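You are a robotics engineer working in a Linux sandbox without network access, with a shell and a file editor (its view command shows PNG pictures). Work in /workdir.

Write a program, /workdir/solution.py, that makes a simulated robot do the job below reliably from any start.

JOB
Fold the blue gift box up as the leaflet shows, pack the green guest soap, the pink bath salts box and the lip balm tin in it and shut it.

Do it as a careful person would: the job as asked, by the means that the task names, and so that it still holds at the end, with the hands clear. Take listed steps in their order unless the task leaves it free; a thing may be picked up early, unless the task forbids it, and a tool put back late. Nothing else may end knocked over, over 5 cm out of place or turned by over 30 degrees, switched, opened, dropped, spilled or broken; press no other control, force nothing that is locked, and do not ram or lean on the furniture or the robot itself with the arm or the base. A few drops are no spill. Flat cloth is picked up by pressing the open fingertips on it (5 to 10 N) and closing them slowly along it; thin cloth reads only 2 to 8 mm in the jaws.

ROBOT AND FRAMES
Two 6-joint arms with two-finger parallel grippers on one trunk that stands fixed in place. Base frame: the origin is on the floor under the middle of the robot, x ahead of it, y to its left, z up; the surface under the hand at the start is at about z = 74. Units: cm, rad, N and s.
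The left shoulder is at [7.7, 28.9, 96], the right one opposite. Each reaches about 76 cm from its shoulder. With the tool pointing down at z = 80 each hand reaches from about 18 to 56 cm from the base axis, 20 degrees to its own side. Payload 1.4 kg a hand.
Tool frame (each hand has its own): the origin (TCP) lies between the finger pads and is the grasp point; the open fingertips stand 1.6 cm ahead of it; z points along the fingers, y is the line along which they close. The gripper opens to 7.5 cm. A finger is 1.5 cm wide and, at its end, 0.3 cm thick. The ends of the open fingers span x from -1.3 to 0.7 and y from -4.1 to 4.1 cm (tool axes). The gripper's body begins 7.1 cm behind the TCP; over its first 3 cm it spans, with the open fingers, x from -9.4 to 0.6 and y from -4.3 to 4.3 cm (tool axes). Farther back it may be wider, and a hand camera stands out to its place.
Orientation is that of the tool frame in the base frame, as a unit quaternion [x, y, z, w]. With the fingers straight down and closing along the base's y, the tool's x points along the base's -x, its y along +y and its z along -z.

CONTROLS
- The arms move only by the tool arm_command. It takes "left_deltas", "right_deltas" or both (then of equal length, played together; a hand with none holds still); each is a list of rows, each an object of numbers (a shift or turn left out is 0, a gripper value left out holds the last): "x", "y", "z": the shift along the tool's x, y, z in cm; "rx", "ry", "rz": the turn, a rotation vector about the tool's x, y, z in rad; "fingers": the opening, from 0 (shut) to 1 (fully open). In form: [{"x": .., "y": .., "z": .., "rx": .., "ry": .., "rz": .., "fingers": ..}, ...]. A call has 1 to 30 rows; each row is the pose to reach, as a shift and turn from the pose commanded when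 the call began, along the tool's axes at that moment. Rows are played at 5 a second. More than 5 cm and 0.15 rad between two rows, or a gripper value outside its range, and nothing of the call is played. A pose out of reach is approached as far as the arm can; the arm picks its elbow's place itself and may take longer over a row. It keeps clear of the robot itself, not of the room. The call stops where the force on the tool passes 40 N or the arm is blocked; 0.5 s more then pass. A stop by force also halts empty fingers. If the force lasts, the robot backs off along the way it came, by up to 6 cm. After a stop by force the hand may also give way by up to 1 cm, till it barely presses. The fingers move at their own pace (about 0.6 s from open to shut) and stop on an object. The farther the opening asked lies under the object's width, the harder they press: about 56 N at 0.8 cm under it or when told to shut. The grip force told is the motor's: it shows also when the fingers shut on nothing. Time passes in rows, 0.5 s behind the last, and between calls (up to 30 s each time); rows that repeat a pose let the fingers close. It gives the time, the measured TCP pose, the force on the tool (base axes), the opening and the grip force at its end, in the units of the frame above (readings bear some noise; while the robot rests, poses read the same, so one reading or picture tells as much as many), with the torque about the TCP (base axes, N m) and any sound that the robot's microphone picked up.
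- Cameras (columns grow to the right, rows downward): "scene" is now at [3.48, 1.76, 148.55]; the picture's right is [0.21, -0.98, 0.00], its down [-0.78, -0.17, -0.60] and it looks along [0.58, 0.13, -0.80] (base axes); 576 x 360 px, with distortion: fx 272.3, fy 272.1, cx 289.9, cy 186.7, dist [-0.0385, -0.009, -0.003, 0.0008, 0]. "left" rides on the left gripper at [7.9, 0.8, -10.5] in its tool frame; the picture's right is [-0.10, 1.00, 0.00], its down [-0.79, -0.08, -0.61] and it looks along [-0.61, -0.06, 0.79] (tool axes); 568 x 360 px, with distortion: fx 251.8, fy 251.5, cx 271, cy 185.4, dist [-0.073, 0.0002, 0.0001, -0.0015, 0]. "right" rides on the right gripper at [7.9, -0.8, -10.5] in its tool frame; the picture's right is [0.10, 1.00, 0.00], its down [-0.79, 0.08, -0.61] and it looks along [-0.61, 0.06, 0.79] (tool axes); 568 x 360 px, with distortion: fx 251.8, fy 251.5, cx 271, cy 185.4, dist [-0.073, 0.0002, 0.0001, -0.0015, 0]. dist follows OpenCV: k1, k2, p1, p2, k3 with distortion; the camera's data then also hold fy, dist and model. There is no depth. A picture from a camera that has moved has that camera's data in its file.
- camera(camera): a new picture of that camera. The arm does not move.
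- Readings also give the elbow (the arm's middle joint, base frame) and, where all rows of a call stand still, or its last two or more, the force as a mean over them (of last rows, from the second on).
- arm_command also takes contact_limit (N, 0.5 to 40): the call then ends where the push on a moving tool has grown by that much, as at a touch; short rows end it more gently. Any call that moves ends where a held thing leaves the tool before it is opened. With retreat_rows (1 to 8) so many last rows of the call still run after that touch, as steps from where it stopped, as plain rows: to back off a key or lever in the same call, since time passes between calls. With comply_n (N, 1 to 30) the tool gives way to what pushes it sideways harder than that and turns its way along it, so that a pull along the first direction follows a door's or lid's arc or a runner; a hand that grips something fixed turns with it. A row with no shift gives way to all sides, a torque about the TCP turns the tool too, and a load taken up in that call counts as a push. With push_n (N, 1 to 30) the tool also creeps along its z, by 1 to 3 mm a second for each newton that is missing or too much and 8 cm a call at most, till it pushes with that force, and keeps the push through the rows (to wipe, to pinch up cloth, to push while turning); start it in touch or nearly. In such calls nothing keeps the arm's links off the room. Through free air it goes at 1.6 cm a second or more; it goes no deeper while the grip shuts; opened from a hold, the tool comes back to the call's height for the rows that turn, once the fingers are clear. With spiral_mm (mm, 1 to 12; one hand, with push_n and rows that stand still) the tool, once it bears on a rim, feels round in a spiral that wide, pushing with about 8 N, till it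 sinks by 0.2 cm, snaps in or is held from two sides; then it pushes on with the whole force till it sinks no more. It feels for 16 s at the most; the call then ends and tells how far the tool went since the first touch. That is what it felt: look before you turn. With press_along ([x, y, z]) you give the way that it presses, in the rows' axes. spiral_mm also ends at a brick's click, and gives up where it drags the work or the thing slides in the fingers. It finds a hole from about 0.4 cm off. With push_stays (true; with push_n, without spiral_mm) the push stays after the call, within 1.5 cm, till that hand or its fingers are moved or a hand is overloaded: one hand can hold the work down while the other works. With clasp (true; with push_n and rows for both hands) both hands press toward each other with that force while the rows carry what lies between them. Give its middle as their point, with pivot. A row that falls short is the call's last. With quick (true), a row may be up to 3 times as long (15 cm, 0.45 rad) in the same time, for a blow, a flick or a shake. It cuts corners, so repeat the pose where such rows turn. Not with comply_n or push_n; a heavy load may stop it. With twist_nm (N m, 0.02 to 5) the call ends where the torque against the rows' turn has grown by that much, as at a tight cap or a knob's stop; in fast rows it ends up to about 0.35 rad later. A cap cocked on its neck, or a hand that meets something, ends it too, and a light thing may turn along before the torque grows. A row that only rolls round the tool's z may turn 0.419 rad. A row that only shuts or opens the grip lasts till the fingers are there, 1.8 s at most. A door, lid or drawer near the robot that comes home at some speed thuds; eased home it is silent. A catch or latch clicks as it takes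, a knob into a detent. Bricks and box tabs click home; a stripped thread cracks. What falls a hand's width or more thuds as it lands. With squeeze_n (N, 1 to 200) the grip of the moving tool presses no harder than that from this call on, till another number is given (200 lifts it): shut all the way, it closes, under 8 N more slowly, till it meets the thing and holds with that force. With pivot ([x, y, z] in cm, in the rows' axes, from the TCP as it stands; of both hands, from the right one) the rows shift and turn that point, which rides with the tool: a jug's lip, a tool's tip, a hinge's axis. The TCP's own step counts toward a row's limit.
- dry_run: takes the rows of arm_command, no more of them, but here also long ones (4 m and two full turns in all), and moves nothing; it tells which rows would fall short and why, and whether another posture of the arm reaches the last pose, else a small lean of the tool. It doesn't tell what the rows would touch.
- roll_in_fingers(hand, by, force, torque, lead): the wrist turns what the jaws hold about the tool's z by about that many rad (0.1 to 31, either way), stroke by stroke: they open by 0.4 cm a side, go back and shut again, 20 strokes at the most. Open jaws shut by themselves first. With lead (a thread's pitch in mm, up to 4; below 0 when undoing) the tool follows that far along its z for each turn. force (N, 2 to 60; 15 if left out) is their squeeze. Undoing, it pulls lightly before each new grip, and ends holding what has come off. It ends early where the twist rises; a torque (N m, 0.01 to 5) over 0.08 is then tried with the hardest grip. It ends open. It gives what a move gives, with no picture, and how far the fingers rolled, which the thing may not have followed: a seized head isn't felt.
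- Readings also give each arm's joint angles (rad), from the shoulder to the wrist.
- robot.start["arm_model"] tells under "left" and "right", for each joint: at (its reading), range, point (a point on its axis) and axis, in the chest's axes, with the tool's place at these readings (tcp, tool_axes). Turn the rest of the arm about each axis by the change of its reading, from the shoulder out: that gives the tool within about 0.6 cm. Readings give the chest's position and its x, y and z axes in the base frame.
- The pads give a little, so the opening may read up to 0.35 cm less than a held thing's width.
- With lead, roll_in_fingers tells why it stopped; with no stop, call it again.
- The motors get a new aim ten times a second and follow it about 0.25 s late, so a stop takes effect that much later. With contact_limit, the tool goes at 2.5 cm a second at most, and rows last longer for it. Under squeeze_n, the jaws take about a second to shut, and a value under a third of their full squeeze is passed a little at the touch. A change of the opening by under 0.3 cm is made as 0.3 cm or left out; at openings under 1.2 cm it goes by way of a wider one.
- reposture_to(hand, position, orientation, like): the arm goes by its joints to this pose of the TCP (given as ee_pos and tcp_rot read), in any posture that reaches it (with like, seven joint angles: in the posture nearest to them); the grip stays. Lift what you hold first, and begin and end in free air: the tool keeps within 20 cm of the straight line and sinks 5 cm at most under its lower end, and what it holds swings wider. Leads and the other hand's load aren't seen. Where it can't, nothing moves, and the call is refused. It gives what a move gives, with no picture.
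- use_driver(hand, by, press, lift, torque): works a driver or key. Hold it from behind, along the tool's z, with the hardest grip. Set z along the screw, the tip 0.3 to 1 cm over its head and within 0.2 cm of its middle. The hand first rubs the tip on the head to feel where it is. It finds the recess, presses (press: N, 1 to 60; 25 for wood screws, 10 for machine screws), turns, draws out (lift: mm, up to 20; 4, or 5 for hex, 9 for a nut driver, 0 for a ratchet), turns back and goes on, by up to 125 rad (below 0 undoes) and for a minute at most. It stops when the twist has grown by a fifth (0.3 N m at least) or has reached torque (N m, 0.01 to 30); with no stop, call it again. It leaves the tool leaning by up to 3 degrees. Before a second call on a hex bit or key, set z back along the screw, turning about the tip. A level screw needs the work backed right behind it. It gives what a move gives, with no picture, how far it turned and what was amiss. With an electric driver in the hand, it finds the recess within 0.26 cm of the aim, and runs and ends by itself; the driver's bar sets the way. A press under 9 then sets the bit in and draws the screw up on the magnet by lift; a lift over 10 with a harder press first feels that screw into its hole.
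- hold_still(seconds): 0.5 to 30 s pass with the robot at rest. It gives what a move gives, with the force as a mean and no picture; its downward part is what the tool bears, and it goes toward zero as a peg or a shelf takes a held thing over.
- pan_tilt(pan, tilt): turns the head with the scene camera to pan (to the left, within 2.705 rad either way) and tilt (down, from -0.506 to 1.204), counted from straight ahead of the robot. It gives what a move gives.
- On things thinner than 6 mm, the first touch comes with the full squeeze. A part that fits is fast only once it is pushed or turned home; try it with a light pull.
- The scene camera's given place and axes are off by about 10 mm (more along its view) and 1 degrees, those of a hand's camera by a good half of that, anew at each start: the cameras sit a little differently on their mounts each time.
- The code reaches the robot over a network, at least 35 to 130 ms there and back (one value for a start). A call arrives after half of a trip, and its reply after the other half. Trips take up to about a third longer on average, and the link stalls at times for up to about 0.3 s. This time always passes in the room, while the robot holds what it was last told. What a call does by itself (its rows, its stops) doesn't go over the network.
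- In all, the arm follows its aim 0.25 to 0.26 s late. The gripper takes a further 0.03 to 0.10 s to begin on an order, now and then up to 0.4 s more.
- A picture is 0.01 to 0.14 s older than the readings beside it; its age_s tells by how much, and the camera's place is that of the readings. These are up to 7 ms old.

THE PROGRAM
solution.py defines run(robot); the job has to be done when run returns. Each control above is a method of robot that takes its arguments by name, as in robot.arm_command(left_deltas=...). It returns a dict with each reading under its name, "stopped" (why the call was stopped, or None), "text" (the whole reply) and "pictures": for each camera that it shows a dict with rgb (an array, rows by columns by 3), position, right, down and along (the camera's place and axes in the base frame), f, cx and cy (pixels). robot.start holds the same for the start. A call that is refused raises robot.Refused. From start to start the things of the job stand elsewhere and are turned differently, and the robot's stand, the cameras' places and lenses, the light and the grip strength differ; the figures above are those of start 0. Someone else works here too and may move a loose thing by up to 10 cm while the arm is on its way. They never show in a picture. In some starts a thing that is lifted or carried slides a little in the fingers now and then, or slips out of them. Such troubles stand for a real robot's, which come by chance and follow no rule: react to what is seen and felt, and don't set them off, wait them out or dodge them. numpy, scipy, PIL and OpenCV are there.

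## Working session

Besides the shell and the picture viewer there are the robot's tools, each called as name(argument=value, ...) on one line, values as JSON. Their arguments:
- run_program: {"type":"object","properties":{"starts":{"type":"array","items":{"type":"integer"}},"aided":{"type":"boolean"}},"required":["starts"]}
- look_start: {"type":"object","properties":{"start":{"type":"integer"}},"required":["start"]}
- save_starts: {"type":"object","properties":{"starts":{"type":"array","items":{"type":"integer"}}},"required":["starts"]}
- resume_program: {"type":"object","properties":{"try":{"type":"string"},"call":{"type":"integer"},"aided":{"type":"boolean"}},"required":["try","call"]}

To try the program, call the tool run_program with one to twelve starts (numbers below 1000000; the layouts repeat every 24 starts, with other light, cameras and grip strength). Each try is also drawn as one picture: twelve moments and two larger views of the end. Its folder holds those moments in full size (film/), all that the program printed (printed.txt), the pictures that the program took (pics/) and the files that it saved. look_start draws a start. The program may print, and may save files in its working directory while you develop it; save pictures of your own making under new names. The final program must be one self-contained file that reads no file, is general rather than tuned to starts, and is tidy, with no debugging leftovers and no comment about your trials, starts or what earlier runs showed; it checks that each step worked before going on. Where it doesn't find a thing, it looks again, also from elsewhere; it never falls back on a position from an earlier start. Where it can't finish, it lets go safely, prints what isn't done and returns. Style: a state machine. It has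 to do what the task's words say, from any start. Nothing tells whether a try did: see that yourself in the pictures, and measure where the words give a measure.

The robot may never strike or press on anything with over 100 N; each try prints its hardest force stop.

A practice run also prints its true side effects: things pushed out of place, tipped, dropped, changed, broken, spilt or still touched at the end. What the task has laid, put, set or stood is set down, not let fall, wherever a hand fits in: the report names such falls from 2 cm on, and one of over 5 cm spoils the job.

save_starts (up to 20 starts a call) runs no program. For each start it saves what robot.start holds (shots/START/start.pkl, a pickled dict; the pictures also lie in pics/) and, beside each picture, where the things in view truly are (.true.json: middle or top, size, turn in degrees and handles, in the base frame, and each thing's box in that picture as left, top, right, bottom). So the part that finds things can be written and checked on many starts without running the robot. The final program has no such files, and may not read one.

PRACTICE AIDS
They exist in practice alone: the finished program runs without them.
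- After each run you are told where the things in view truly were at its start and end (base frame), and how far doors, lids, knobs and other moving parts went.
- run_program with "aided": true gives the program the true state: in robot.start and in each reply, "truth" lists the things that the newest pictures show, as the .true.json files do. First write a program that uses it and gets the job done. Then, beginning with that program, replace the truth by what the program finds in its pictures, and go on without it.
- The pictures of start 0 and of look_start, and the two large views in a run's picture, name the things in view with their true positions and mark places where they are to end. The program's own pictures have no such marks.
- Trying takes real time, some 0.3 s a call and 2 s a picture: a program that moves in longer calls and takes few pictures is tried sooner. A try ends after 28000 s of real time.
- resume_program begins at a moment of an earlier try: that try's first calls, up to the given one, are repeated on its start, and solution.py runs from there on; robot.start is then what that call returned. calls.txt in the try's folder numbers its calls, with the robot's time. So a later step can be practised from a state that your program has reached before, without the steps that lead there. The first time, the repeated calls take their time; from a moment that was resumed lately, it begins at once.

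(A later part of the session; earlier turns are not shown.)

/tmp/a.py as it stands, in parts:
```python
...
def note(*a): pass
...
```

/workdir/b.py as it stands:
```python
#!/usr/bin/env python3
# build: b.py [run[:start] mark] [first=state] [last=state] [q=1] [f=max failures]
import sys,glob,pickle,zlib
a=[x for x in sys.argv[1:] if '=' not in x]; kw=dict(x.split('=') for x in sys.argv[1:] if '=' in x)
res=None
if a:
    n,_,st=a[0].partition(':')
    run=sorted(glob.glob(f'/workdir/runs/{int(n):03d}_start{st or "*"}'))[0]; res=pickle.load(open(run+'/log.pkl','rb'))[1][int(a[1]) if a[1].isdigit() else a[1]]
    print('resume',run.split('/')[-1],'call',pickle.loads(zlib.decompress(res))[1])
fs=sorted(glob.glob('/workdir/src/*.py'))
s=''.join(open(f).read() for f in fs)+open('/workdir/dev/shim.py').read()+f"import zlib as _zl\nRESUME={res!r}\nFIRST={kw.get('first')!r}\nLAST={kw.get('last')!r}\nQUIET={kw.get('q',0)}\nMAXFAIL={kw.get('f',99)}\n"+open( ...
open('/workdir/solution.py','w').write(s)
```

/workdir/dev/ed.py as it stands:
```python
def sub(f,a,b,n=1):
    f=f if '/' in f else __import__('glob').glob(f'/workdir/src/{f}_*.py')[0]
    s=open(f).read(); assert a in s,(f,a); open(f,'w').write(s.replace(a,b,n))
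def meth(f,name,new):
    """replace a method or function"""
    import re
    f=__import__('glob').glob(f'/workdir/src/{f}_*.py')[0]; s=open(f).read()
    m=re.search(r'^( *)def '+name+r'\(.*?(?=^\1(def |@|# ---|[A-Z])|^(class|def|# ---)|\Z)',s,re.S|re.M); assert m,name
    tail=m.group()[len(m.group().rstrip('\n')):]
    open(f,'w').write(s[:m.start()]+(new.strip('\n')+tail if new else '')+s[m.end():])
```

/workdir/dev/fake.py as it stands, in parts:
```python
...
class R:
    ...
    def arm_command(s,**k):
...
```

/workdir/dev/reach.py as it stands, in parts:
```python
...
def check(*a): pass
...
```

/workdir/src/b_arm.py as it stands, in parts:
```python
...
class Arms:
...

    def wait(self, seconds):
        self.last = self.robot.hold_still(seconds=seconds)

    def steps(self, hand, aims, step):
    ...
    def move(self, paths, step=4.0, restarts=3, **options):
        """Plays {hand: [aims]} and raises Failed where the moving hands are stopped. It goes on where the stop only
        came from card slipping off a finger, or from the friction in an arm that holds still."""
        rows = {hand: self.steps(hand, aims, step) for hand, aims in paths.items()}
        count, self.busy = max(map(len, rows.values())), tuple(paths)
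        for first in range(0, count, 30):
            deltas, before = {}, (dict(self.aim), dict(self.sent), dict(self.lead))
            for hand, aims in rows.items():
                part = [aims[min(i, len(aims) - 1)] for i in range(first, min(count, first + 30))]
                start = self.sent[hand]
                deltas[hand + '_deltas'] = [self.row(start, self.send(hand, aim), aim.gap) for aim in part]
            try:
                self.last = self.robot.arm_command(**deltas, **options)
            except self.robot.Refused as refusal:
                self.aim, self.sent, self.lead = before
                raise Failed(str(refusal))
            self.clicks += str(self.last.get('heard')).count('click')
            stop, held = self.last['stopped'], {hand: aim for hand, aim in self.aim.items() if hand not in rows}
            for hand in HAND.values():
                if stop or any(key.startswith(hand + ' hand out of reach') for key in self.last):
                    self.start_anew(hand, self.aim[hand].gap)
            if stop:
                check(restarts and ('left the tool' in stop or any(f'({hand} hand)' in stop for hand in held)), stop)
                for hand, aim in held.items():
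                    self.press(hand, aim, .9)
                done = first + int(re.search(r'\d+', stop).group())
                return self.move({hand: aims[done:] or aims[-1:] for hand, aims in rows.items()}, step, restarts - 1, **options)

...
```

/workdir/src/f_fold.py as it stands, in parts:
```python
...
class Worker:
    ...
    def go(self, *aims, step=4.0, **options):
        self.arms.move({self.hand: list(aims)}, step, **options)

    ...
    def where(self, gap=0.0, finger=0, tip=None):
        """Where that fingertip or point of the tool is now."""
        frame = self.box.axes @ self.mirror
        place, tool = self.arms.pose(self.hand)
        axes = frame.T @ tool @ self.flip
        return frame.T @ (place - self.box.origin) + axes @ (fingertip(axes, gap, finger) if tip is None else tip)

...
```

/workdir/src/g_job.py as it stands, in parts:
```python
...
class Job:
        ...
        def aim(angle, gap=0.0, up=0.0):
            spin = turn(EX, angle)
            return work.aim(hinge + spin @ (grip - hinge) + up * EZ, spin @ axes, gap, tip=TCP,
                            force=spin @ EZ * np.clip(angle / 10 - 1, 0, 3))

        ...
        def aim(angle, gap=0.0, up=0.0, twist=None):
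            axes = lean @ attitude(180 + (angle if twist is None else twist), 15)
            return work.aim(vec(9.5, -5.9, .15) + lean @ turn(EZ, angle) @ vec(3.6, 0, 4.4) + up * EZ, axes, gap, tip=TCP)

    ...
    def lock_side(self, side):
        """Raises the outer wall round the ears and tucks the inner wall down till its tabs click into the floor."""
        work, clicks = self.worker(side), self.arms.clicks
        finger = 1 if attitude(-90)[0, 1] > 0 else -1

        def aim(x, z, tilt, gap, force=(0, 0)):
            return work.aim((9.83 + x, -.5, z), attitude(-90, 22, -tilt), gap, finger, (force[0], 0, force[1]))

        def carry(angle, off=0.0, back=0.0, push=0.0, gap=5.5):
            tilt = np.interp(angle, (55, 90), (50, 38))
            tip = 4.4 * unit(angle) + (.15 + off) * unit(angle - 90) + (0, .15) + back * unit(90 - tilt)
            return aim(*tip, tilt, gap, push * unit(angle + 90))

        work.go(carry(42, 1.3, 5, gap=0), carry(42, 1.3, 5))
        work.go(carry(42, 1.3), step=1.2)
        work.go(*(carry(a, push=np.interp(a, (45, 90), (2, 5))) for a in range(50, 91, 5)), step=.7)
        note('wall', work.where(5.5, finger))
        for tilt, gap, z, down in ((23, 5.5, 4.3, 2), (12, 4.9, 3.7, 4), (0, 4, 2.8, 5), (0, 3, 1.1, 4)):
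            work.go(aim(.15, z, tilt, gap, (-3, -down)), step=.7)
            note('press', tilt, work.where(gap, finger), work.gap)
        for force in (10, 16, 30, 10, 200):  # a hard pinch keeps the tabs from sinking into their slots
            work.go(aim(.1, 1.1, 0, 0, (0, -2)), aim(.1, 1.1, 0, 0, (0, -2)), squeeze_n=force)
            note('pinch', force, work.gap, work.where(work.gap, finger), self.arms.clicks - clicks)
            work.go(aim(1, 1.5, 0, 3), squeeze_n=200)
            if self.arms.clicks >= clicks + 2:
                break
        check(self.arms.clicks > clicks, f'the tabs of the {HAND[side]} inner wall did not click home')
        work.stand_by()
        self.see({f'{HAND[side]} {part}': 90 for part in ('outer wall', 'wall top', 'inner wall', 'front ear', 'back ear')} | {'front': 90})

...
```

resume_program(try="runs/072_start68", call=268, aided=true)

```text
start 68: the program ran to its end; ended at 647 s after 26 calls; force stops 0; side effects: gift box left back ear is still touched; picture: runs/077_start68/film.png
truly, at the start (base frame, cm): blue gift box middle [46.2, -3.7, 74.1], turned 6.0 degrees; green guest soap middle [41.3, -23.7, 75.4], turned 10.0 degrees; blue gift box inside top [46.1, -3.3, 74.3], turned 6.0 degrees; pink bath salts box middle [42.7, -31.4, 75.4], turned 10.0 degrees; lip balm tin middle [44.1, -39.0, 75.3], turned 10.0 degrees; blue gift box left back ear middle [33.2, 3.9, 74.1], turned to 0.0 degrees (shut 90.0, open 0.0); blue gift box left inner wall middle [26.4, -5.8, 74.1], turned to -0.0 degrees (shut 90.0, open 0.0); blue gift box left wall top middle [29.8, -5.4, 74.1], turned to -0.0 degrees (shut 90.0, open 0.0); blue gift box left outer wall middle [33.2, -5.1, 74.1], turned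 to -0.0 degrees (shut 90.0, open 0.0); blue gift box left lid wing middle [33.3, 13.0, 74.1], turned to 0.0 degrees (shut 90.0, open 0.0); blue gift box left front ear middle [35.0, -13.9, 74.1], turned to -0.0 degrees (shut 90.0, open 0.0); wooden gift tray middle [42.7, -31.4, 74.5], turned 10.0 degrees; blue gift box back wall middle [45.2, 5.3, 74.1], turned to -0.0 degrees (shut 90.0, open 0.0); blue gift box lid middle [44.3, 14.1, 74.1], turned to -0.0 degrees (shut 90.0, open 0.0); blue gift box front wall middle [47.1, -12.7, 74.1], turned to 0.0 degrees (shut 90.0, open 0.0); blue gift box tuck flap middle [43.4, 22.6, 74.1], turned to -0.0 degrees (shut 90.0, open 0.0)
truly, at the end (base frame, cm): blue gift box middle [38.3, 10.5, 74.2], turned -84.0 degrees; green guest soap middle [41.3, -23.7, 75.4], turned 10.0 degrees; blue gift box inside top [38.7, 10.6, 74.3], turned -84.0 degrees; blue gift box right inner wall middle [39.3, 1.4, 77.4], turned to 93.5 degrees (shut 90.0, open 0.0); blue gift box right outer wall middle [39.4, 0.7, 77.4], turned to 89.6 degrees (shut 90.0, open 0.0); blue gift box left back ear middle [40.7, 20.6, 77.3], turned to 84.2 degrees (shut 90.0, open 0.0); blue gift box right front ear middle [36.0, 0.7, 77.3], turned to 89.5 degrees (shut 90.0, open 0.0); blue gift box right wall top middle [39.4, 1.1, 80.5], turned to 85.9 degrees (shut 90.0, open 0.0); blue gift box left outer wall middle [36.9, 23.4, 74.2], turned to 0.3 degrees (shut 90.0, open 0.0); blue gift box left inner wall middle [36.6, 26.0, 78.0], turned to 7.2 degrees (shut 90.0, open 0.0); blue gift box left front ear middle [33.9, 19.9, 77.3], turned to 82.9 degrees (shut 90.0, open 0.0); blue gift box left wall top middle [36.5, 26.5, 74.6], turned to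 92.4 degrees (shut 90.0, open 0.0); blue gift box left lid wing middle [43.8, 22.2, 86.2], turned to -0.2 degrees (shut 90.0, open 0.0); blue gift box back wall middle [44.4, 11.2, 77.3], turned to 87.1 degrees (shut 90.0, open 0.0); blue gift box front wall middle [32.4, 9.9, 77.4], turned to 87.9 degrees (shut 90.0, open 0.0); blue gift box right lid wing middle [46.2, 0.3, 86.2], turned to -0.1 degrees (shut 90.0, open 0.0)
truly, parts that move: blue gift box left back ear turns from 90 (shut) to 0 (open) degrees: 0 at the start, 0 to 84.7 on the way, 84.2 at the end; blue gift box left inner wall turns from 90 (shut) to 0 (open) degrees: -0 at the start, -0 to 7.3 on the way, 7.2 at the end; blue gift box left wall top turns from 90 (shut) to 0 (open) degrees: -0 at the start, -0 to 92.5 on the way, 92.4 at the end; blue gift box left outer wall turns from 90 (shut) to 0 (open) degrees: -0 at the start, -0 to 0.3 on the way, 0.3 at the end; blue gift box left lid wing turns from 90 (shut) to 0 (open) degrees: 0 at the start, -0.2 to 0 on the way, -0.2 at the end; blue gift box left front ear turns from 90 (shut) to 0 (open) degrees: -0 at the start, -0 to 82.9 on the way, 82.9 at the end; blue gift box back wall turns from 90 (shut) to 0 (open) degrees: -0 at the start, -0 to 87.1 on the way, 87.1 at the end; blue gift box lid turns from 90 (shut) to 0 (open) degrees: -0 at the start, -1.4 to -0 on the way, -1.4 at the end
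272 pinch 4 0.88 37.1 0 70.2 109.9 Rout=90 Rin=110 Lbe=85 Rfe=90 Rtop=70 Lin=7 Lfe=83 Ltop=92 back=86 (38.3, 10.6, -84.0, 0)
273   !! heard click, click
273 wait 0.94 7.7 click, click 80.8 99.5 Rin=100 Rtop=81 
274 down 0.94 0 80.8 99.5  
276 open 3.03 0 80.9 98.4  
278 pinch 8 0.88 44.4 0 82.3 98.2  
279 wait 0.92 11.1 None 82.3 98.1  
280 down 0.92 0 82.3 98.1  
282 open 3.02 0 82.4 96.9 Rin=97 
284 pinch 16 0.88 31.8 0 83.8 96.6 Rtop=84 
285 wait 0.88 32.3 None 83.8 96.6  
286 down 0.88 0 83.8 96.6  
288 open 2.98 0 83.9 95.4  
290 pinch 30 0.88 32.9 0 85.8 94.6 Rin=95 
291 wait 0.88 33.5 None 85.8 94.6  
292 down 0.88 0 85.9 94.6 Rtop=86 
294 open 2.98 0 85.9 93.5  
The box is folded, packed and shut.
```

```bash
cd /workdir; python3 - <<'E'
exec(open('/workdir/dev/ed.py').read())
s=open('src/g_job.py').read()
a=s.index("        for force in (10, 16, 30, 10, 200):"); b=s.index("        check(self.arms.clicks > clicks")
s=s[:a]+'''        pinch = aim(.1, 1.1, 0, 0, (0, -2))
        for _ in range(4):
            work.go(pinch, pinch)
            note('pinch', work.gap, work.where(work.gap, finger), self.arms.clicks - clicks)
            work.go(pinch, squeeze_n=4)  # a hard pinch keeps the tabs from sinking into their slots
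            self.arms.wait(2)
            note('light', work.gap, self.arms.clicks - clicks)
            work.go(aim(1, 1.5, 0, 3), squeeze_n=200)
            if self.arms.clicks >= clicks + 2:
                break
'''+s[b:]
open('src/g_job.py','w').write(s)
sub('b','''    def wait(self, seconds):
        self.last = self.robot.hold_still(seconds=seconds)
''','''    def take(self, reply):
        self.last = reply
        self.clicks += str(reply.get('heard')).count('click')

    def wait(self, seconds):
        self.take(self.robot.hold_still(seconds=seconds))
''')
sub('b',"self.last = self.robot.arm_command(**deltas, **options)","self.take(self.robot.arm_command(**deltas, **options))")
sub('b',"            self.clicks += str(self.last.get('heard')).count('click')\n","")
E
./b.py q=1 f=3
```

```text
(no output)
```

run_program(starts=[50,52,55,60,64,68,49,51], aided=true)

```text
start 50: the program ran to its end; ended at 962 s after 433 calls; force stops 0; side effects: none; picture: runs/078_start50/film.png
truly, at the start (base frame, cm): blue gift box middle [45.6, 24.0, 74.1], turned -96.0 degrees; green guest soap middle [37.9, -20.6, 75.4], turned 137.0 degrees; blue gift box inside top [46.0, 24.0, 74.3], turned -96.0 degrees; pink bath salts box middle [43.2, -14.9, 75.4], turned 137.0 degrees; lip balm tin middle [48.5, -9.2, 75.3], turned 137.0 degrees; wooden gift tray middle [43.2, -14.9, 74.5], turned 137.0 degrees; blue gift box right inner wall middle [43.7, 4.2, 74.1], turned to 0.0 degrees (shut 90.0, open 0.0); blue gift box right front ear middle [35.5, 12.9, 74.1], turned to -0.0 degrees (shut 90.0, open 0.0); blue gift box right wall top middle [44.0, 7.6, 74.1], turned to 0.0 degrees (shut 90.0, open 0.0); blue gift box front wall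 middle [36.6, 24.9, 74.1], turned to 0.0 degrees (shut 90.0, open 0.0); blue gift box right outer wall middle [44.3, 11.1, 74.1], turned to -0.0 degrees (shut 90.0, open 0.0); blue gift box right back ear middle [53.3, 11.1, 74.1], turned to 0.0 degrees (shut 90.0, open 0.0); blue gift box left front ear middle [37.9, 37.0, 74.1], turned to -0.0 degrees (shut 90.0, open 0.0); blue gift box back wall middle [54.6, 23.2, 74.1], turned to -0.0 degrees (shut 90.0, open 0.0); blue gift box left outer wall middle [46.9, 37.0, 74.1], turned to -0.0 degrees (shut 90.0, open 0.0); blue gift box left wall top middle [47.2, 40.5, 74.1], turned to 0.0 degrees (shut 90.0, open 0.0)
truly, at the end (base frame, cm): blue gift box middle [38.5, 12.5, 74.1], turned -90.0 degrees; blue gift box left wall top middle [38.6, 22.0, 80.5], turned to 84.3 degrees (shut 90.0, open 0.0); blue gift box left front ear middle [35.3, 22.0, 77.2], turned to 89.5 degrees (shut 90.0, open 0.0); blue gift box left outer wall middle [38.6, 22.4, 77.3], turned to 89.6 degrees (shut 90.0, open 0.0); blue gift box left lid wing middle [38.6, 21.2, 77.9], turned to 90.3 degrees (shut 90.0, open 0.0); blue gift box left inner wall middle [38.6, 21.6, 77.4], turned to 95.0 degrees (shut 90.0, open 0.0); blue gift box left back ear middle [41.8, 22.0, 77.1], turned to 89.5 degrees (shut 90.0, open 0.0); blue gift box front wall middle [32.6, 12.5, 77.3], turned to 89.2 degrees (shut 90.0, open 0.0); blue gift box tuck flap middle [32.9, 12.5, 77.2], turned to 88.5 degrees (shut 90.0, open 0.0); blue gift box lid middle [38.5, 12.5, 80.2], turned to 91.1 degrees (shut 90.0, open 0.0); wooden gift tray middle [43.2, -14.9, 74.5], turned 137.0 degrees; blue gift box back wall middle [44.3, 12.5, 77.3], turned to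 91.2 degrees (shut 90.0, open 0.0); blue gift box right wall top middle [38.4, 3.0, 80.5], turned to 87.4 degrees (shut 90.0, open 0.0); blue gift box right front ear middle [35.1, 3.0, 77.2], turned to 89.5 degrees (shut 90.0, open 0.0); blue gift box right lid wing middle [38.5, 3.8, 77.9], turned to 89.7 degrees (shut 90.0, open 0.0)
truly, parts that move: blue gift box right inner wall turns from 90 (shut) to 0 (open) degrees: 0 at the start, -0.1 to 107.7 on the way, 93.2 at the end; blue gift box right front ear turns from 90 (shut) to 0 (open) degrees: -0 at the start, -22 to 140 on the way, 89.5 at the end; blue gift box right wall top turns from 90 (shut) to 0 (open) degrees: 0 at the start, 0 to 156.7 on the way, 87.4 at the end; blue gift box front wall turns from 90 (shut) to 0 (open) degrees: 0 at the start, 0 to 144.3 on the way, 89.2 at the end; blue gift box right outer wall turns from 90 (shut) to 0 (open) degrees: -0 at the start, -0.1 to 90.5 on the way, 89.6 at the end; blue gift box right back ear turns from 90 (shut) to 0 (open) degrees: 0 at the start, 0 to 168.9 on the way, 89.5 at the end; blue gift box left front ear turns from 90 (shut) to 0 (open) degrees: -0 at the start, -22 to 139.8 on the way, 89.5 at the end; blue gift box back wall turns from 90 (shut) to 0 (open) degrees: -0 at the start, -1.4 to 92.3 on the way, 91.2 at the end
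49   STOP stopped in row 12 (right hand): the arm was blocked (hand on something outside); the commanded pose is now the measured one
stopped in row 12 (right hand): the arm was blocked (hand on something outside); the commanded pose is now the measured one
50   STOP stopped in row 10 (right hand): the arm was blocked (hand on something outside); the commanded pose is now the measured one
stopped in row 10 (right hand): the arm was blocked (hand on something outside); the commanded pose is now the measured one
89   STOP stopped in row 12 (right hand): the arm was blocked (hand on something outside); the commanded pose is now the measured one
stopped in row 12 (right hand): the arm was blocked (hand on something outside); the commanded pose is now the measured one
The box is folded, packed and shut.

start 52: the program ran to its end; ended at 928 s after 442 calls; force stops 1, the hardest at 40 N; side effects: none; picture: runs/078_start52/film.png
truly, at the start (base frame, cm): blue gift box middle [44.3, 17.7, 74.1], turned -63.0 degrees; green guest soap middle [41.9, -27.6, 75.4], turned 178.0 degrees; blue gift box inside top [44.7, 17.8, 74.3], turned -63.0 degrees; pink bath salts box middle [42.1, -19.8, 75.4], turned 178.0 degrees; lip balm tin middle [42.3, -12.0, 75.3], turned 178.0 degrees; wooden gift tray middle [42.1, -19.8, 74.5], turned 178.0 degrees; blue gift box front wall middle [36.3, 13.6, 74.1], turned to 0.0 degrees (shut 90.0, open 0.0); blue gift box right front ear middle [41.8, 2.8, 74.1], turned to -0.0 degrees (shut 90.0, open 0.0); blue gift box left front ear middle [30.9, 24.5, 74.1], turned to -0.0 degrees (shut 90.0, open 0.0); blue gift box right inner wall middle [53.2, -0.1, 74.1], turned to 0.0 degrees (shut 90.0, open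 0.0); blue gift box right wall top middle [51.7, 2.9, 74.1], turned to 0.0 degrees (shut 90.0, open 0.0); blue gift box right outer wall middle [50.2, 6.0, 74.1], turned to -0.0 degrees (shut 90.0, open 0.0); blue gift box left outer wall middle [38.5, 29.3, 74.1], turned to -0.0 degrees (shut 90.0, open 0.0); blue gift box left wall top middle [37.0, 32.4, 74.1], turned to 0.0 degrees (shut 90.0, open 0.0); blue gift box left inner wall middle [35.4, 35.5, 74.1], turned to 0.0 degrees (shut 90.0, open 0.0); blue gift box back wall middle [52.4, 21.7, 74.1], turned to -0.0 degrees (shut 90.0, open 0.0)
truly, at the end (base frame, cm): blue gift box middle [37.4, 10.2, 74.1], turned -88.0 degrees; blue gift box left wall top middle [37.0, 19.7, 80.5], turned to 81.5 degrees (shut 90.0, open 0.0); blue gift box left front ear middle [33.7, 19.6, 77.2], turned to 89.5 degrees (shut 90.0, open 0.0); blue gift box left outer wall middle [37.0, 20.1, 77.3], turned to 89.6 degrees (shut 90.0, open 0.0); blue gift box left inner wall middle [37.0, 19.4, 77.5], turned to 97.8 degrees (shut 90.0, open 0.0); blue gift box left lid wing middle [37.1, 18.9, 77.9], turned to 89.8 degrees (shut 90.0, open 0.0); blue gift box left back ear middle [40.2, 19.9, 77.1], turned to 89.5 degrees (shut 90.0, open 0.0); wooden gift tray middle [42.1, -19.8, 74.5], turned 178.0 degrees; blue gift box lid middle [37.4, 10.2, 80.2], turned to 91.1 degrees (shut 90.0, open 0.0); blue gift box front wall middle [31.4, 10.0, 77.3], turned to 89.2 degrees (shut 90.0, open 0.0); blue gift box tuck flap middle [31.7, 10.0, 77.2], turned to 88.5 degrees (shut 90.0, open 0.0); blue gift box back wall middle [43.2, 10.5, 77.3], turned to 91.2 degrees (shut 90.0, open 0.0); blue gift box right wall top middle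 [37.8, 0.7, 80.5], turned to 85.2 degrees (shut 90.0, open 0.0); blue gift box right front ear middle [34.5, 0.6, 77.2], turned to 89.5 degrees (shut 90.0, open 0.0); blue gift box right outer wall middle [37.8, 0.4, 77.3], turned to 89.6 degrees (shut 90.0, open 0.0); blue gift box right inner wall middle [37.8, 1.1, 77.4], turned to 94.2 degrees (shut 90.0, open 0.0)
truly, parts that move: blue gift box front wall turns from 90 (shut) to 0 (open) degrees: 0 at the start, 0 to 145.7 on the way, 89.2 at the end; blue gift box right front ear turns from 90 (shut) to 0 (open) degrees: -0 at the start, -25.9 to 140.7 on the way, 89.5 at the end; blue gift box left front ear turns from 90 (shut) to 0 (open) degrees: -0 at the start, -25.9 to 139.9 on the way, 89.5 at the end; blue gift box right inner wall turns from 90 (shut) to 0 (open) degrees: 0 at the start, -1.2 to 110.5 on the way, 94.2 at the end; blue gift box right wall top turns from 90 (shut) to 0 (open) degrees: 0 at the start, 0 to 153.7 on the way, 85.2 at the end; blue gift box right outer wall turns from 90 (shut) to 0 (open) degrees: -0 at the start, -0.1 to 90.6 on the way, 89.6 at the end; blue gift box left outer wall turns from 90 (shut) to 0 (open) degrees: -0 at the start, -0 to 90.4 on the way, 89.6 at the end; blue gift box left wall top turns from 90 (shut) to 0 (open) degrees: 0 at the start, 0 to 156.6 on the way, 81.5 at the end
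219   !! left hand out of reach, approached as fa row 11 (row 11: the arm would meet the robot's body; short by 1.3 cm and 0.052 rad)
250   STOP stopped in row 1 (left hand): the force on the tool passed its limit at 40 N (the readings are from after the stop); the commanded pose is now the measured one
clamp the side: stopped in row 1 (left hand): the force on the tool passed its limit at 40 N (the readings are from after the stop); the commanded pose is now the measured one
The box is folded, packed and shut.

start 55: the program ran to its end; ended at 956 s after 450 calls; force stops 0; side effects: none; picture: runs/078_start55/film.png
truly, at the start (base frame, cm): blue gift box middle [52.4, 10.7, 74.1], turned 11.0 degrees; green guest soap middle [43.2, -24.3, 75.4], turned 123.0 degrees; blue gift box inside top [52.4, 11.1, 74.3], turned 11.0 degrees; pink bath salts box middle [49.7, -20.1, 75.4], turned 123.0 degrees; lip balm tin middle [56.3, -15.8, 75.3], turned 123.0 degrees; blue gift box left inner wall middle [32.9, 7.0, 74.1], turned to 0.0 degrees (shut 90.0, open 0.0); blue gift box left wall top middle [36.2, 7.7, 74.1], turned to 0.0 degrees (shut 90.0, open 0.0); blue gift box left outer wall middle [39.7, 8.3, 74.1], turned to -0.0 degrees (shut 90.0, open 0.0); blue gift box left back ear middle [38.9, 17.2, 74.1], turned to 0.0 degrees (shut 90.0, open 0.0); blue gift box left front ear middle [42.2, -0.3, 74.1], turned to -0.0 degrees (shut 90.0, open 0.0); blue gift box left lid wing middle [38.2, 26.4, 74.1], turned to 0.0 degrees (shut 90.0, open 0.0); blue gift box back wall middle [50.7, 19.7, 74.1], turned to -0.0 degrees (shut 90.0, open 0.0); blue gift box front wall middle [54.1, 1.9, 74.1], turned to 0.0 degrees (shut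 90.0, open 0.0); wooden gift tray middle [49.7, -20.1, 74.5], turned 123.0 degrees; blue gift box lid middle [49.1, 28.4, 74.1], turned to -0.0 degrees (shut 90.0, open 0.0); blue gift box tuck flap middle [47.5, 36.8, 74.1], turned to -0.0 degrees (shut 90.0, open 0.0)
truly, at the end (base frame, cm): blue gift box middle [38.3, 10.0, 74.1], turned -86.0 degrees; blue gift box left wall top middle [37.7, 19.5, 80.5], turned to 84.8 degrees (shut 90.0, open 0.0); blue gift box left front ear middle [34.4, 19.3, 77.2], turned to 89.5 degrees (shut 90.0, open 0.0); blue gift box left outer wall middle [37.7, 19.9, 77.3], turned to 89.6 degrees (shut 90.0, open 0.0); blue gift box left inner wall middle [37.7, 19.1, 77.4], turned to 94.5 degrees (shut 90.0, open 0.0); blue gift box left lid wing middle [37.8, 18.7, 77.9], turned to 90.2 degrees (shut 90.0, open 0.0); blue gift box left back ear middle [40.9, 19.7, 77.1], turned to 89.5 degrees (shut 90.0, open 0.0); wooden gift tray middle [49.8, -20.1, 74.5], turned 123.0 degrees; blue gift box front wall middle [32.4, 9.6, 77.3], turned to 89.2 degrees (shut 90.0, open 0.0); blue gift box lid middle [38.4, 10.0, 80.2], turned to 91.1 degrees (shut 90.0, open 0.0); blue gift box tuck flap middle [32.7, 9.7, 77.2], turned to 88.5 degrees (shut 90.0, open 0.0); blue gift box right wall top middle [39.0, 0.5, 80.5], turned to 83.4 degrees (shut 90.0, open 0.0); blue gift box back wall middle [44.1, 10.4, 77.3], turned to 91.2 degrees (shut 90.0, open 0.0); blue gift box right outer wall middle [39.0, 0.2, 77.3], turned to 89.6 degrees (shut 90.0, open 0.0); blue gift box right inner wall middle [38.9, 0.9, 77.4], turned to 95.9 degrees (shut 90.0, open 0.0); blue gift box right lid wing middle [39.0, 1.3, 77.9], turned to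 89.1 degrees (shut 90.0, open 0.0)
truly, parts that move: blue gift box left inner wall turns from 90 (shut) to 0 (open) degrees: 0 at the start, -2.1 to 109.1 on the way, 94.5 at the end; blue gift box left wall top turns from 90 (shut) to 0 (open) degrees: 0 at the start, -0.2 to 152.4 on the way, 84.8 at the end; blue gift box left outer wall turns from 90 (shut) to 0 (open) degrees: -0 at the start, -0.1 to 90.4 on the way, 89.6 at the end; blue gift box left back ear turns from 90 (shut) to 0 (open) degrees: 0 at the start, -0.1 to 153.7 on the way, 89.5 at the end; blue gift box left front ear turns from 90 (shut) to 0 (open) degrees: -0 at the start, -23 to 140 on the way, 89.5 at the end; blue gift box left lid wing turns from 90 (shut) to 0 (open) degrees: 0 at the start, -0.2 to 172 on the way, 90.2 at the end; blue gift box back wall turns from 90 (shut) to 0 (open) degrees: -0 at the start, -0.1 to 92.3 on the way, 91.2 at the end; blue gift box front wall turns from 90 (shut) to 0 (open) degrees: 0 at the start, 0 to 144.6 on the way, 89.2 at the end
275   STOP stopped in row 11 (right hand): the arm was blocked; the commanded pose is now the measured one
stopped in row 11 (right hand): the arm was blocked; the commanded pose is now the measured one
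The box is folded, packed and shut.

start 60: the program ran to its end; ended at 1049 s after 519 calls; force stops 1, the hardest at 40 N; side effects: none; picture: runs/078_start60/film.png
truly, at the start (base frame, cm): blue gift box middle [40.3, 20.7, 74.2], turned -130.0 degrees; green guest soap middle [33.3, -19.7, 75.4], turned 122.0 degrees; blue gift box inside top [40.6, 20.5, 74.3], turned -130.0 degrees; pink bath salts box middle [40.0, -15.6, 75.4], turned 122.0 degrees; lip balm tin middle [46.6, -11.5, 75.3], turned 122.0 degrees; blue gift box right outer wall middle [31.9, 10.8, 74.2], turned to -0.0 degrees (shut 90.0, open 0.0); blue gift box front wall middle [33.4, 26.5, 74.2], turned to -0.0 degrees (shut 90.0, open 0.0); blue gift box right front ear middle [25.7, 17.2, 74.2], turned to -0.0 degrees (shut 90.0, open 0.0); blue gift box right wall top middle [29.7, 8.1, 74.2], turned to 0.0 degrees (shut 90.0, open 0.0); blue gift box back wall middle [47.2, 14.9, 74.2], turned to -0.0 degrees (shut 90.0, open 0.0); blue gift box right back ear middle [39.3, 5.7, 74.2], turned to -0.0 degrees (shut 90.0, open 0.0); blue gift box right inner wall middle [27.5, 5.5, 74.2], turned to 0.0 degrees (shut 90.0, open 0.0); blue gift box left outer wall middle [48.7, 30.7, 74.2], turned to -0.0 degrees (shut 90.0, open 0.0); blue gift box left front ear middle [41.3, 35.7, 74.2], turned to -0.0 degrees (shut 90.0, open 0.0); wooden gift tray middle [39.9, -15.6, 74.5], turned 122.0 degrees; blue gift box left back ear middle [54.9, 24.3, 74.2], turned to -0.0 degrees (shut 90.0, open 0.0)
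truly, at the end (base frame, cm): blue gift box middle [37.5, 9.9, 74.1], turned -86.0 degrees; blue gift box left wall top middle [36.8, 19.4, 80.5], turned to 83.6 degrees (shut 90.0, open 0.0); blue gift box left front ear middle [33.5, 19.2, 77.2], turned to 89.5 degrees (shut 90.0, open 0.0); blue gift box left outer wall middle [36.8, 19.7, 77.3], turned to 89.6 degrees (shut 90.0, open 0.0); blue gift box left inner wall middle [36.8, 19.0, 77.4], turned to 95.7 degrees (shut 90.0, open 0.0); blue gift box left lid wing middle [36.9, 18.6, 77.9], turned to 89.5 degrees (shut 90.0, open 0.0); blue gift box left back ear middle [40.0, 19.6, 77.1], turned to 89.5 degrees (shut 90.0, open 0.0); wooden gift tray middle [39.9, -15.6, 74.5], turned 122.0 degrees; blue gift box lid middle [37.5, 9.9, 80.2], turned to 91.1 degrees (shut 90.0, open 0.0); blue gift box front wall middle [31.5, 9.5, 77.3], turned to 89.2 degrees (shut 90.0, open 0.0); blue gift box tuck flap middle [31.8, 9.5, 77.2], turned to 88.5 degrees (shut 90.0, open 0.0); blue gift box back wall middle [43.3, 10.3, 77.3], turned to 91.2 degrees (shut 90.0, open 0.0); blue gift box right wall top middle [38.2, 0.4, 80.5], turned to 84.8 degrees (shut 90.0, open 0.0); blue gift box right front ear middle [34.8, 0.2, 77.2], turned to 89.5 degrees (shut 90.0, open 0.0); blue gift box right outer wall middle [38.2, 0.1, 77.3], turned to 89.6 degrees (shut 90.0, open 0.0); blue gift box right inner wall middle [38.1, 0.8, 77.4], turned to 94.5 degrees (shut 90.0, open 0.0)
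truly, parts that move: blue gift box right outer wall turns from 90 (shut) to 0 (open) degrees: -0 at the start, -0.1 to 90.6 on the way, 89.6 at the end; blue gift box front wall turns from 90 (shut) to 0 (open) degrees: -0 at the start, -0 to 146.8 on the way, 89.2 at the end; blue gift box right front ear turns from 90 (shut) to 0 (open) degrees: -0 at the start, -27.9 to 139.5 on the way, 89.5 at the end; blue gift box right wall top turns from 90 (shut) to 0 (open) degrees: 0 at the start, -0.1 to 149 on the way, 84.8 at the end; blue gift box back wall turns from 90 (shut) to 0 (open) degrees: -0 at the start, -0.5 to 92.3 on the way, 91.2 at the end; blue gift box right back ear turns from 90 (shut) to 0 (open) degrees: -0 at the start, -0.1 to 151 on the way, 89.5 at the end; blue gift box right inner wall turns from 90 (shut) to 0 (open) degrees: 0 at the start, -2.3 to 109 on the way, 94.5 at the end; blue gift box left outer wall turns from 90 (shut) to 0 (open) degrees: -0 at the start, -0.1 to 90.4 on the way, 89.6 at the end
78   !! right hand out of reach, approached as f row 7 (row 7: the arm would meet the other arm; short by 1.3 cm and 0.0 rad)
lock the right side: the tabs of the right inner wall did not click home
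297   STOP stopped in row 4 (right hand): the held thing left the tool; the commanded pose is now the measured one
327   STOP stopped in row 7 (left hand): the force on the tool passed its limit at 40 N (the readings are from after the stop); the commanded pose is now the measured one
left outer wall: stopped in row 7 (left hand): the force on the tool passed its limit at 40 N (the readings are from after the stop); the commanded pose is now the measured one
The box is folded, packed and shut.

start 64: the program ran to its end; ended at 533 s after 255 calls; force stops 0; side effects: gift box is still touched; picture: runs/078_start64/film.png
truly, at the start (base frame, cm): blue gift box middle [39.6, 23.4, 74.1], turned -70.0 degrees; green guest soap middle [47.0, -25.7, 75.4], turned -144.0 degrees; blue gift box inside top [39.9, 23.5, 74.3], turned -70.0 degrees; pink bath salts box middle [42.4, -19.4, 75.4], turned -144.0 degrees; lip balm tin middle [37.8, -13.0, 75.3], turned -144.0 degrees; wooden gift tray middle [42.4, -19.4, 74.5], turned -144.0 degrees; blue gift box front wall middle [31.1, 20.3, 74.1], turned to 0.0 degrees (shut 90.0, open 0.0); blue gift box right front ear middle [35.4, 8.9, 74.1], turned to -0.0 degrees (shut 90.0, open 0.0); blue gift box right outer wall middle [44.1, 11.2, 74.1], turned to -0.0 degrees (shut 90.0, open 0.0); blue gift box left front ear middle [27.0, 31.7, 74.1], turned to -0.0 degrees (shut 90.0, open 0.0); blue gift box right inner wall middle [46.5, 4.7, 74.1], turned to 0.0 degrees (shut 90.0, open 0.0); blue gift box right wall top middle [45.3, 7.9, 74.1], turned to 0.0 degrees (shut 90.0, open 0.0); blue gift box left outer wall middle [35.0, 35.6, 74.1], turned to -0.0 degrees (shut 90.0, open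 0.0); blue gift box back wall middle [48.1, 26.5, 74.1], turned to -0.0 degrees (shut 90.0, open 0.0); blue gift box right back ear middle [52.1, 15.1, 74.1], turned to 0.0 degrees (shut 90.0, open 0.0); blue gift box left wall top middle [33.8, 38.8, 74.1], turned to 0.0 degrees (shut 90.0, open 0.0)
truly, at the end (base frame, cm): blue gift box middle [39.8, 20.7, 74.1], turned -93.0 degrees; green guest soap middle [47.0, -25.7, 75.4], turned -144.0 degrees; blue gift box inside top [40.2, 20.6, 74.3], turned -93.0 degrees; pink bath salts box middle [42.4, -19.4, 75.4], turned -144.0 degrees; lip balm tin middle [37.8, -13.0, 75.3], turned -144.0 degrees; blue gift box left front ear middle [36.7, 30.7, 77.5], turned to 82.8 degrees (shut 90.0, open 0.0); blue gift box left outer wall middle [40.6, 33.6, 74.2], turned to 0.3 degrees (shut 90.0, open 0.0); blue gift box left back ear middle [49.3, 29.8, 76.8], turned to 86.2 degrees (shut 90.0, open 0.0); blue gift box back wall middle [48.9, 20.2, 74.1], turned to 0.0 degrees (shut 90.0, open 0.0); blue gift box front wall middle [33.5, 21.0, 77.2], turned to 82.7 degrees (shut 90.0, open 0.0); blue gift box left inner wall middle [40.7, 36.3, 77.9], turned to 3.5 degrees (shut 90.0, open 0.0); blue gift box left wall top middle [40.7, 36.7, 74.5], turned to 93.8 degrees (shut 90.0, open 0.0); blue gift box right inner wall middle [38.7, 0.8, 74.2], turned to -0.1 degrees (shut 90.0, open 0.0); blue gift box right wall top middle [38.9, 4.2, 74.2], turned to 0.5 degrees (shut 90.0, open 0.0); blue gift box lid middle [57.8, 19.6, 74.2], turned to -0.0 degrees (shut 90.0, open 0.0); blue gift box left lid wing middle [58.4, 30.7, 74.2], turned to 0.1 degrees (shut 90.0, open 0.0)
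truly, parts that move: blue gift box front wall turns from 90 (shut) to 0 (open) degrees: 0 at the start, 0 to 142.7 on the way, 82.7 at the end; blue gift box right front ear turns from 90 (shut) to 0 (open) degrees: -0 at the start, -17 to 0.1 on the way, -3.4 at the end; blue gift box right outer wall turns from 90 (shut) to 0 (open) degrees: -0 at the start, -0.1 to 2.4 on the way, 0 at the end; blue gift box left front ear turns from 90 (shut) to 0 (open) degrees: -0 at the start, -17 to 139.7 on the way, 82.8 at the end; blue gift box right inner wall turns from 90 (shut) to 0 (open) degrees: 0 at the start, -0.1 to 0 on the way, -0.1 at the end; blue gift box right wall top turns from 90 (shut) to 0 (open) degrees: 0 at the start, 0 to 0.9 on the way, 0.5 at the end; blue gift box left outer wall turns from 90 (shut) to 0 (open) degrees: -0 at the start, -0.1 to 2.3 on the way, 0.3 at the end; blue gift box back wall turns from 90 (shut) to 0 (open) degrees: -0 at the start, -0 to 0.8 on the way, 0 at the end
97   !! right hand out of reach, approached as f row 7 (row 7: the arm would meet the other arm; short by 2.0 cm and 0.0 rad)
right back ear: the right back ear has not stayed up
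right back ear: the right back ear has not stayed up
right back ear: the right back ear has not stayed up
right back ear4 the right back ear has not stayed up

start 68: the program ran to its end; ended at 989 s after 458 calls; force stops 0; side effects: none; picture: runs/078_start68/film.png
truly, at the start (base frame, cm): blue gift box middle [46.2, -3.7, 74.1], turned 6.0 degrees; green guest soap middle [41.3, -23.7, 75.4], turned 10.0 degrees; blue gift box inside top [46.1, -3.3, 74.3], turned 6.0 degrees; pink bath salts box middle [42.7, -31.4, 75.4], turned 10.0 degrees; lip balm tin middle [44.1, -39.0, 75.3], turned 10.0 degrees; blue gift box left back ear middle [33.2, 3.9, 74.1], turned to 0.0 degrees (shut 90.0, open 0.0); blue gift box left inner wall middle [26.4, -5.8, 74.1], turned to -0.0 degrees (shut 90.0, open 0.0); blue gift box left wall top middle [29.8, -5.4, 74.1], turned to -0.0 degrees (shut 90.0, open 0.0); blue gift box left outer wall middle [33.2, -5.1, 74.1], turned to -0.0 degrees (shut 90.0, open 0.0); blue gift box left lid wing middle [33.3, 13.0, 74.1], turned to 0.0 degrees (shut 90.0, open 0.0); blue gift box left front ear middle [35.0, -13.9, 74.1], turned to -0.0 degrees (shut 90.0, open 0.0); wooden gift tray middle [42.7, -31.4, 74.5], turned 10.0 degrees; blue gift box back wall middle [45.2, 5.3, 74.1], turned to -0.0 degrees (shut 90.0, open 0.0); blue gift box lid middle [44.3, 14.1, 74.1], turned to -0.0 degrees (shut 90.0, open 0.0); blue gift box front wall middle [47.1, -12.7, 74.1], turned to 0.0 degrees (shut 90.0, open 0.0); blue gift box tuck flap middle [43.4, 22.6, 74.1], turned to -0.0 degrees (shut 90.0, open 0.0)
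truly, at the end (base frame, cm): blue gift box middle [35.5, 10.8, 74.1], turned -85.0 degrees; blue gift box inside top [35.9, 10.8, 74.3], turned -85.0 degrees; blue gift box left wall top middle [34.7, 20.3, 80.5], turned to 87.3 degrees (shut 90.0, open 0.0); wooden gift tray middle [42.7, -31.4, 74.5], turned 10.0 degrees; blue gift box left front ear middle [31.4, 20.0, 77.2], turned to 89.5 degrees (shut 90.0, open 0.0); blue gift box left outer wall middle [34.6, 20.6, 77.3], turned to 89.6 degrees (shut 90.0, open 0.0); blue gift box left lid wing middle [34.8, 19.5, 77.9], turned to 89.9 degrees (shut 90.0, open 0.0); blue gift box left inner wall middle [34.7, 19.9, 77.4], turned to 92.1 degrees (shut 90.0, open 0.0); blue gift box left back ear middle [37.9, 20.6, 77.1], turned to 89.5 degrees (shut 90.0, open 0.0); blue gift box lid middle [35.5, 10.8, 80.2], turned to 91.1 degrees (shut 90.0, open 0.0); blue gift box front wall middle [29.6, 10.3, 77.3], turned to 89.2 degrees (shut 90.0, open 0.0); blue gift box tuck flap middle [29.9, 10.3, 77.2], turned to 88.5 degrees (shut 90.0, open 0.0); blue gift box back wall middle [41.3, 11.3, 77.3], turned to 91.2 degrees (shut 90.0, open 0.0); blue gift box right wall top middle [36.3, 1.3, 80.5], turned to 83.5 degrees (shut 90.0, open 0.0); blue gift box right outer wall middle [36.4, 1.0, 77.3], turned to 89.6 degrees (shut 90.0, open 0.0); blue gift box right inner wall middle [36.3, 1.7, 77.4], turned to 95.8 degrees (shut 90.0, open 0.0)
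truly, parts that move: blue gift box left back ear turns from 90 (shut) to 0 (open) degrees: 0 at the start, -0.1 to 154.7 on the way, 89.5 at the end; blue gift box left inner wall turns from 90 (shut) to 0 (open) degrees: -0 at the start, -1.1 to 104.8 on the way, 92.1 at the end; blue gift box left wall top turns from 90 (shut) to 0 (open) degrees: -0 at the start, -0.1 to 154.2 on the way, 87.3 at the end; blue gift box left outer wall turns from 90 (shut) to 0 (open) degrees: -0 at the start, -0 to 90.4 on the way, 89.6 at the end; blue gift box left lid wing turns from 90 (shut) to 0 (open) degrees: 0 at the start, -1.2 to 172 on the way, 89.9 at the end; blue gift box left front ear turns from 90 (shut) to 0 (open) degrees: -0 at the start, -25.7 to 139.6 on the way, 89.5 at the end; blue gift box back wall turns from 90 (shut) to 0 (open) degrees: -0 at the start, -0.1 to 92.3 on the way, 91.2 at the end; blue gift box lid turns from 90 (shut) to 0 (open) degrees: -0 at the start, -16.3 to 91.1 on the way, 91.1 at the end
265   STOP stopped in row 3 (right hand): the held thing left the tool; the commanded pose is now the measured one
The box is folded, packed and shut.

start 49: the program ran to its end; ended at 968 s after 456 calls; force stops 0; side effects: none; picture: runs/078_start49/film.png
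truly, at the start (base frame, cm): blue gift box middle [42.7, 20.6, 74.1], turned -27.0 degrees; green guest soap middle [36.6, -16.6, 75.4], turned 37.0 degrees; blue gift box inside top [42.8, 21.0, 74.3], turned -27.0 degrees; pink bath salts box middle [41.3, -22.8, 75.4], turned 37.0 degrees; lip balm tin middle [46.1, -29.1, 75.3], turned 37.0 degrees; blue gift box front wall middle [38.6, 12.5, 74.1], turned to 0.0 degrees (shut 90.0, open 0.0); blue gift box left front ear middle [27.8, 18.1, 74.1], turned to -0.0 degrees (shut 90.0, open 0.0); blue gift box left outer wall middle [31.0, 26.4, 74.1], turned to -0.0 degrees (shut 90.0, open 0.0); blue gift box left wall top middle [27.9, 28.0, 74.1], turned to -0.0 degrees (shut 90.0, open 0.0); blue gift box right front ear middle [49.5, 7.2, 74.1], turned to -0.0 degrees (shut 90.0, open 0.0); blue gift box left inner wall middle [24.9, 29.5, 74.1], turned to 0.0 degrees (shut 90.0, open 0.0); wooden gift tray middle [41.3, -22.8, 74.5], turned 37.0 degrees; blue gift box right outer wall middle [54.3, 14.8, 74.1], turned to -0.0 degrees (shut 90.0, open 0.0); blue gift box back wall middle [46.7, 28.7, 74.1], turned to -0.0 degrees (shut 90.0, open 0.0); blue gift box left back ear middle [35.8, 34.0, 74.1], turned to 0.0 degrees (shut 90.0, open 0.0); blue gift box right wall top middle [57.4, 13.2, 74.1], turned to 0.0 degrees (shut 90.0, open 0.0)
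truly, at the end (base frame, cm): blue gift box middle [38.8, 9.4, 74.1], turned -86.0 degrees; blue gift box left wall top middle [38.2, 18.9, 80.5], turned to 85.3 degrees (shut 90.0, open 0.0); blue gift box left front ear middle [34.9, 18.7, 77.2], turned to 89.5 degrees (shut 90.0, open 0.0); wooden gift tray middle [41.3, -22.8, 74.5], turned 37.0 degrees; blue gift box left outer wall middle [38.2, 19.3, 77.3], turned to 89.6 degrees (shut 90.0, open 0.0); blue gift box left inner wall middle [38.2, 18.6, 77.4], turned to 94.0 degrees (shut 90.0, open 0.0); blue gift box left lid wing middle [38.3, 18.1, 77.9], turned to 90.1 degrees (shut 90.0, open 0.0); blue gift box left back ear middle [41.4, 19.1, 77.1], turned to 89.5 degrees (shut 90.0, open 0.0); blue gift box lid middle [38.9, 9.4, 80.2], turned to 91.1 degrees (shut 90.0, open 0.0); blue gift box front wall middle [32.9, 9.0, 77.3], turned to 89.2 degrees (shut 90.0, open 0.0); blue gift box tuck flap middle [33.2, 9.1, 77.2], turned to 88.5 degrees (shut 90.0, open 0.0); blue gift box right wall top middle [39.5, -0.1, 80.5], turned to 86.2 degrees (shut 90.0, open 0.0); blue gift box back wall middle [44.6, 9.8, 77.3], turned to 91.2 degrees (shut 90.0, open 0.0); blue gift box right outer wall middle [39.5, -0.4, 77.3], turned to 89.6 degrees (shut 90.0, open 0.0); blue gift box right inner wall middle [39.4, 0.3, 77.4], turned to 93.1 degrees (shut 90.0, open 0.0); blue gift box right lid wing middle [39.5, 0.7, 77.9], turned to 89.8 degrees (shut 90.0, open 0.0)
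truly, parts that move: blue gift box front wall turns from 90 (shut) to 0 (open) degrees: 0 at the start, 0 to 145.3 on the way, 89.2 at the end; blue gift box left front ear turns from 90 (shut) to 0 (open) degrees: -0 at the start, -24.9 to 138.9 on the way, 89.5 at the end; blue gift box left outer wall turns from 90 (shut) to 0 (open) degrees: -0 at the start, -0.1 to 90.4 on the way, 89.6 at the end; blue gift box left wall top turns from 90 (shut) to 0 (open) degrees: -0 at the start, -0 to 157.4 on the way, 85.3 at the end; blue gift box right front ear turns from 90 (shut) to 0 (open) degrees: -0 at the start, -24.9 to 140.9 on the way, 89.5 at the end; blue gift box left inner wall turns from 90 (shut) to 0 (open) degrees: 0 at the start, -1.8 to 107.2 on the way, 94 at the end; blue gift box right outer wall turns from 90 (shut) to 0 (open) degrees: -0 at the start, -0.1 to 90.5 on the way, 89.6 at the end; blue gift box back wall turns from 90 (shut) to 0 (open) degrees: -0 at the start, -0.2 to 92.3 on the way, 91.2 at the end
281   STOP stopped in row 11 (right hand): the arm was blocked; the commanded pose is now the measured one
stopped in row 11 (right hand): the arm was blocked; the commanded pose is now the measured one
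The box is folded, packed and shut.

start 51: the program ran to its end; ended at 885 s after 421 calls; force stops 0; side effects: none; picture: runs/078_start51/film.png
truly, at the start (base frame, cm): blue gift box middle [35.9, 9.7, 74.1], turned -116.0 degrees; green guest soap middle [28.1, -21.8, 75.4], turned 62.0 degrees; blue gift box inside top [36.2, 9.5, 74.3], turned -116.0 degrees; pink bath salts box middle [34.9, -25.5, 75.4], turned 62.0 degrees; lip balm tin middle [41.8, -29.2, 75.3], turned 62.0 degrees; blue gift box right front ear middle [22.5, 2.8, 74.1], turned to -0.0 degrees (shut 90.0, open 0.0); blue gift box front wall middle [27.8, 13.7, 74.1], turned to 0.0 degrees (shut 90.0, open 0.0); wooden gift tray middle [34.9, -25.5, 74.5], turned 62.0 degrees; blue gift box right outer wall middle [30.1, -2.0, 74.1], turned to -0.0 degrees (shut 90.0, open 0.0); blue gift box right wall top middle [28.5, -5.1, 74.1], turned to 0.0 degrees (shut 90.0, open 0.0); blue gift box right inner wall middle [27.0, -8.1, 74.1], turned to 0.0 degrees (shut 90.0, open 0.0); blue gift box right back ear middle [38.4, -5.1, 74.1], turned to 0.0 degrees (shut 90.0, open 0.0); blue gift box back wall middle [44.0, 5.6, 74.1], turned to -0.0 degrees (shut 90.0, open 0.0); blue gift box left front ear middle [33.3, 24.5, 74.1], turned to -0.0 degrees (shut 90.0, open 0.0); blue gift box left outer wall middle [41.6, 21.3, 74.1], turned to -0.0 degrees (shut 90.0, open 0.0); blue gift box left wall top middle [43.2, 24.4, 74.1], turned to 0.0 degrees (shut 90.0, open 0.0)
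truly, at the end (base frame, cm): blue gift box middle [39.5, 9.9, 74.1], turned -89.0 degrees; wooden gift tray middle [34.9, -25.5, 74.5], turned 62.0 degrees; blue gift box left wall top middle [39.4, 19.4, 80.5], turned to 81.6 degrees (shut 90.0, open 0.0); blue gift box left front ear middle [36.0, 19.3, 77.2], turned to 89.5 degrees (shut 90.0, open 0.0); blue gift box left outer wall middle [39.4, 19.7, 77.3], turned to 89.6 degrees (shut 90.0, open 0.0); blue gift box left inner wall middle [39.4, 19.0, 77.4], turned to 97.7 degrees (shut 90.0, open 0.0); blue gift box left lid wing middle [39.4, 18.6, 77.9], turned to 89.4 degrees (shut 90.0, open 0.0); blue gift box left back ear middle [42.6, 19.4, 77.1], turned to 89.5 degrees (shut 90.0, open 0.0); blue gift box front wall middle [33.6, 9.8, 77.3], turned to 89.2 degrees (shut 90.0, open 0.0); blue gift box tuck flap middle [33.9, 9.8, 77.2], turned to 88.5 degrees (shut 90.0, open 0.0); blue gift box lid middle [39.6, 9.9, 80.2], turned to 91.1 degrees (shut 90.0, open 0.0); blue gift box back wall middle [45.4, 10.0, 77.3], turned to 91.2 degrees (shut 90.0, open 0.0); blue gift box right wall top middle [39.7, 0.4, 80.5], turned to 83.7 degrees (shut 90.0, open 0.0); blue gift box right outer wall middle [39.7, 0.0, 77.3], turned to 89.6 degrees (shut 90.0, open 0.0); blue gift box right inner wall middle [39.7, 0.7, 77.4], turned to 95.7 degrees (shut 90.0, open 0.0); blue gift box right lid wing middle [39.7, 1.2, 77.9], turned to 89.9 degrees (shut 90.0, open 0.0)
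truly, parts that move: blue gift box right front ear turns from 90 (shut) to 0 (open) degrees: -0 at the start, -22.8 to 139.7 on the way, 89.5 at the end; blue gift box front wall turns from 90 (shut) to 0 (open) degrees: 0 at the start, 0 to 144.6 on the way, 89.2 at the end; blue gift box right outer wall turns from 90 (shut) to 0 (open) degrees: -0 at the start, -0 to 90.5 on the way, 89.6 at the end; blue gift box right wall top turns from 90 (shut) to 0 (open) degrees: 0 at the start, -0.1 to 155.3 on the way, 83.7 at the end; blue gift box right inner wall turns from 90 (shut) to 0 (open) degrees: 0 at the start, -0.9 to 105.2 on the way, 95.7 at the end; blue gift box right back ear turns from 90 (shut) to 0 (open) degrees: 0 at the start, -0.1 to 156 on the way, 89.5 at the end; blue gift box back wall turns from 90 (shut) to 0 (open) degrees: -0 at the start, -0.5 to 92.3 on the way, 91.2 at the end; blue gift box left front ear turns from 90 (shut) to 0 (open) degrees: -0 at the start, -22.8 to 139.5 on the way, 89.5 at the end
The box is folded, packed and shut.
```

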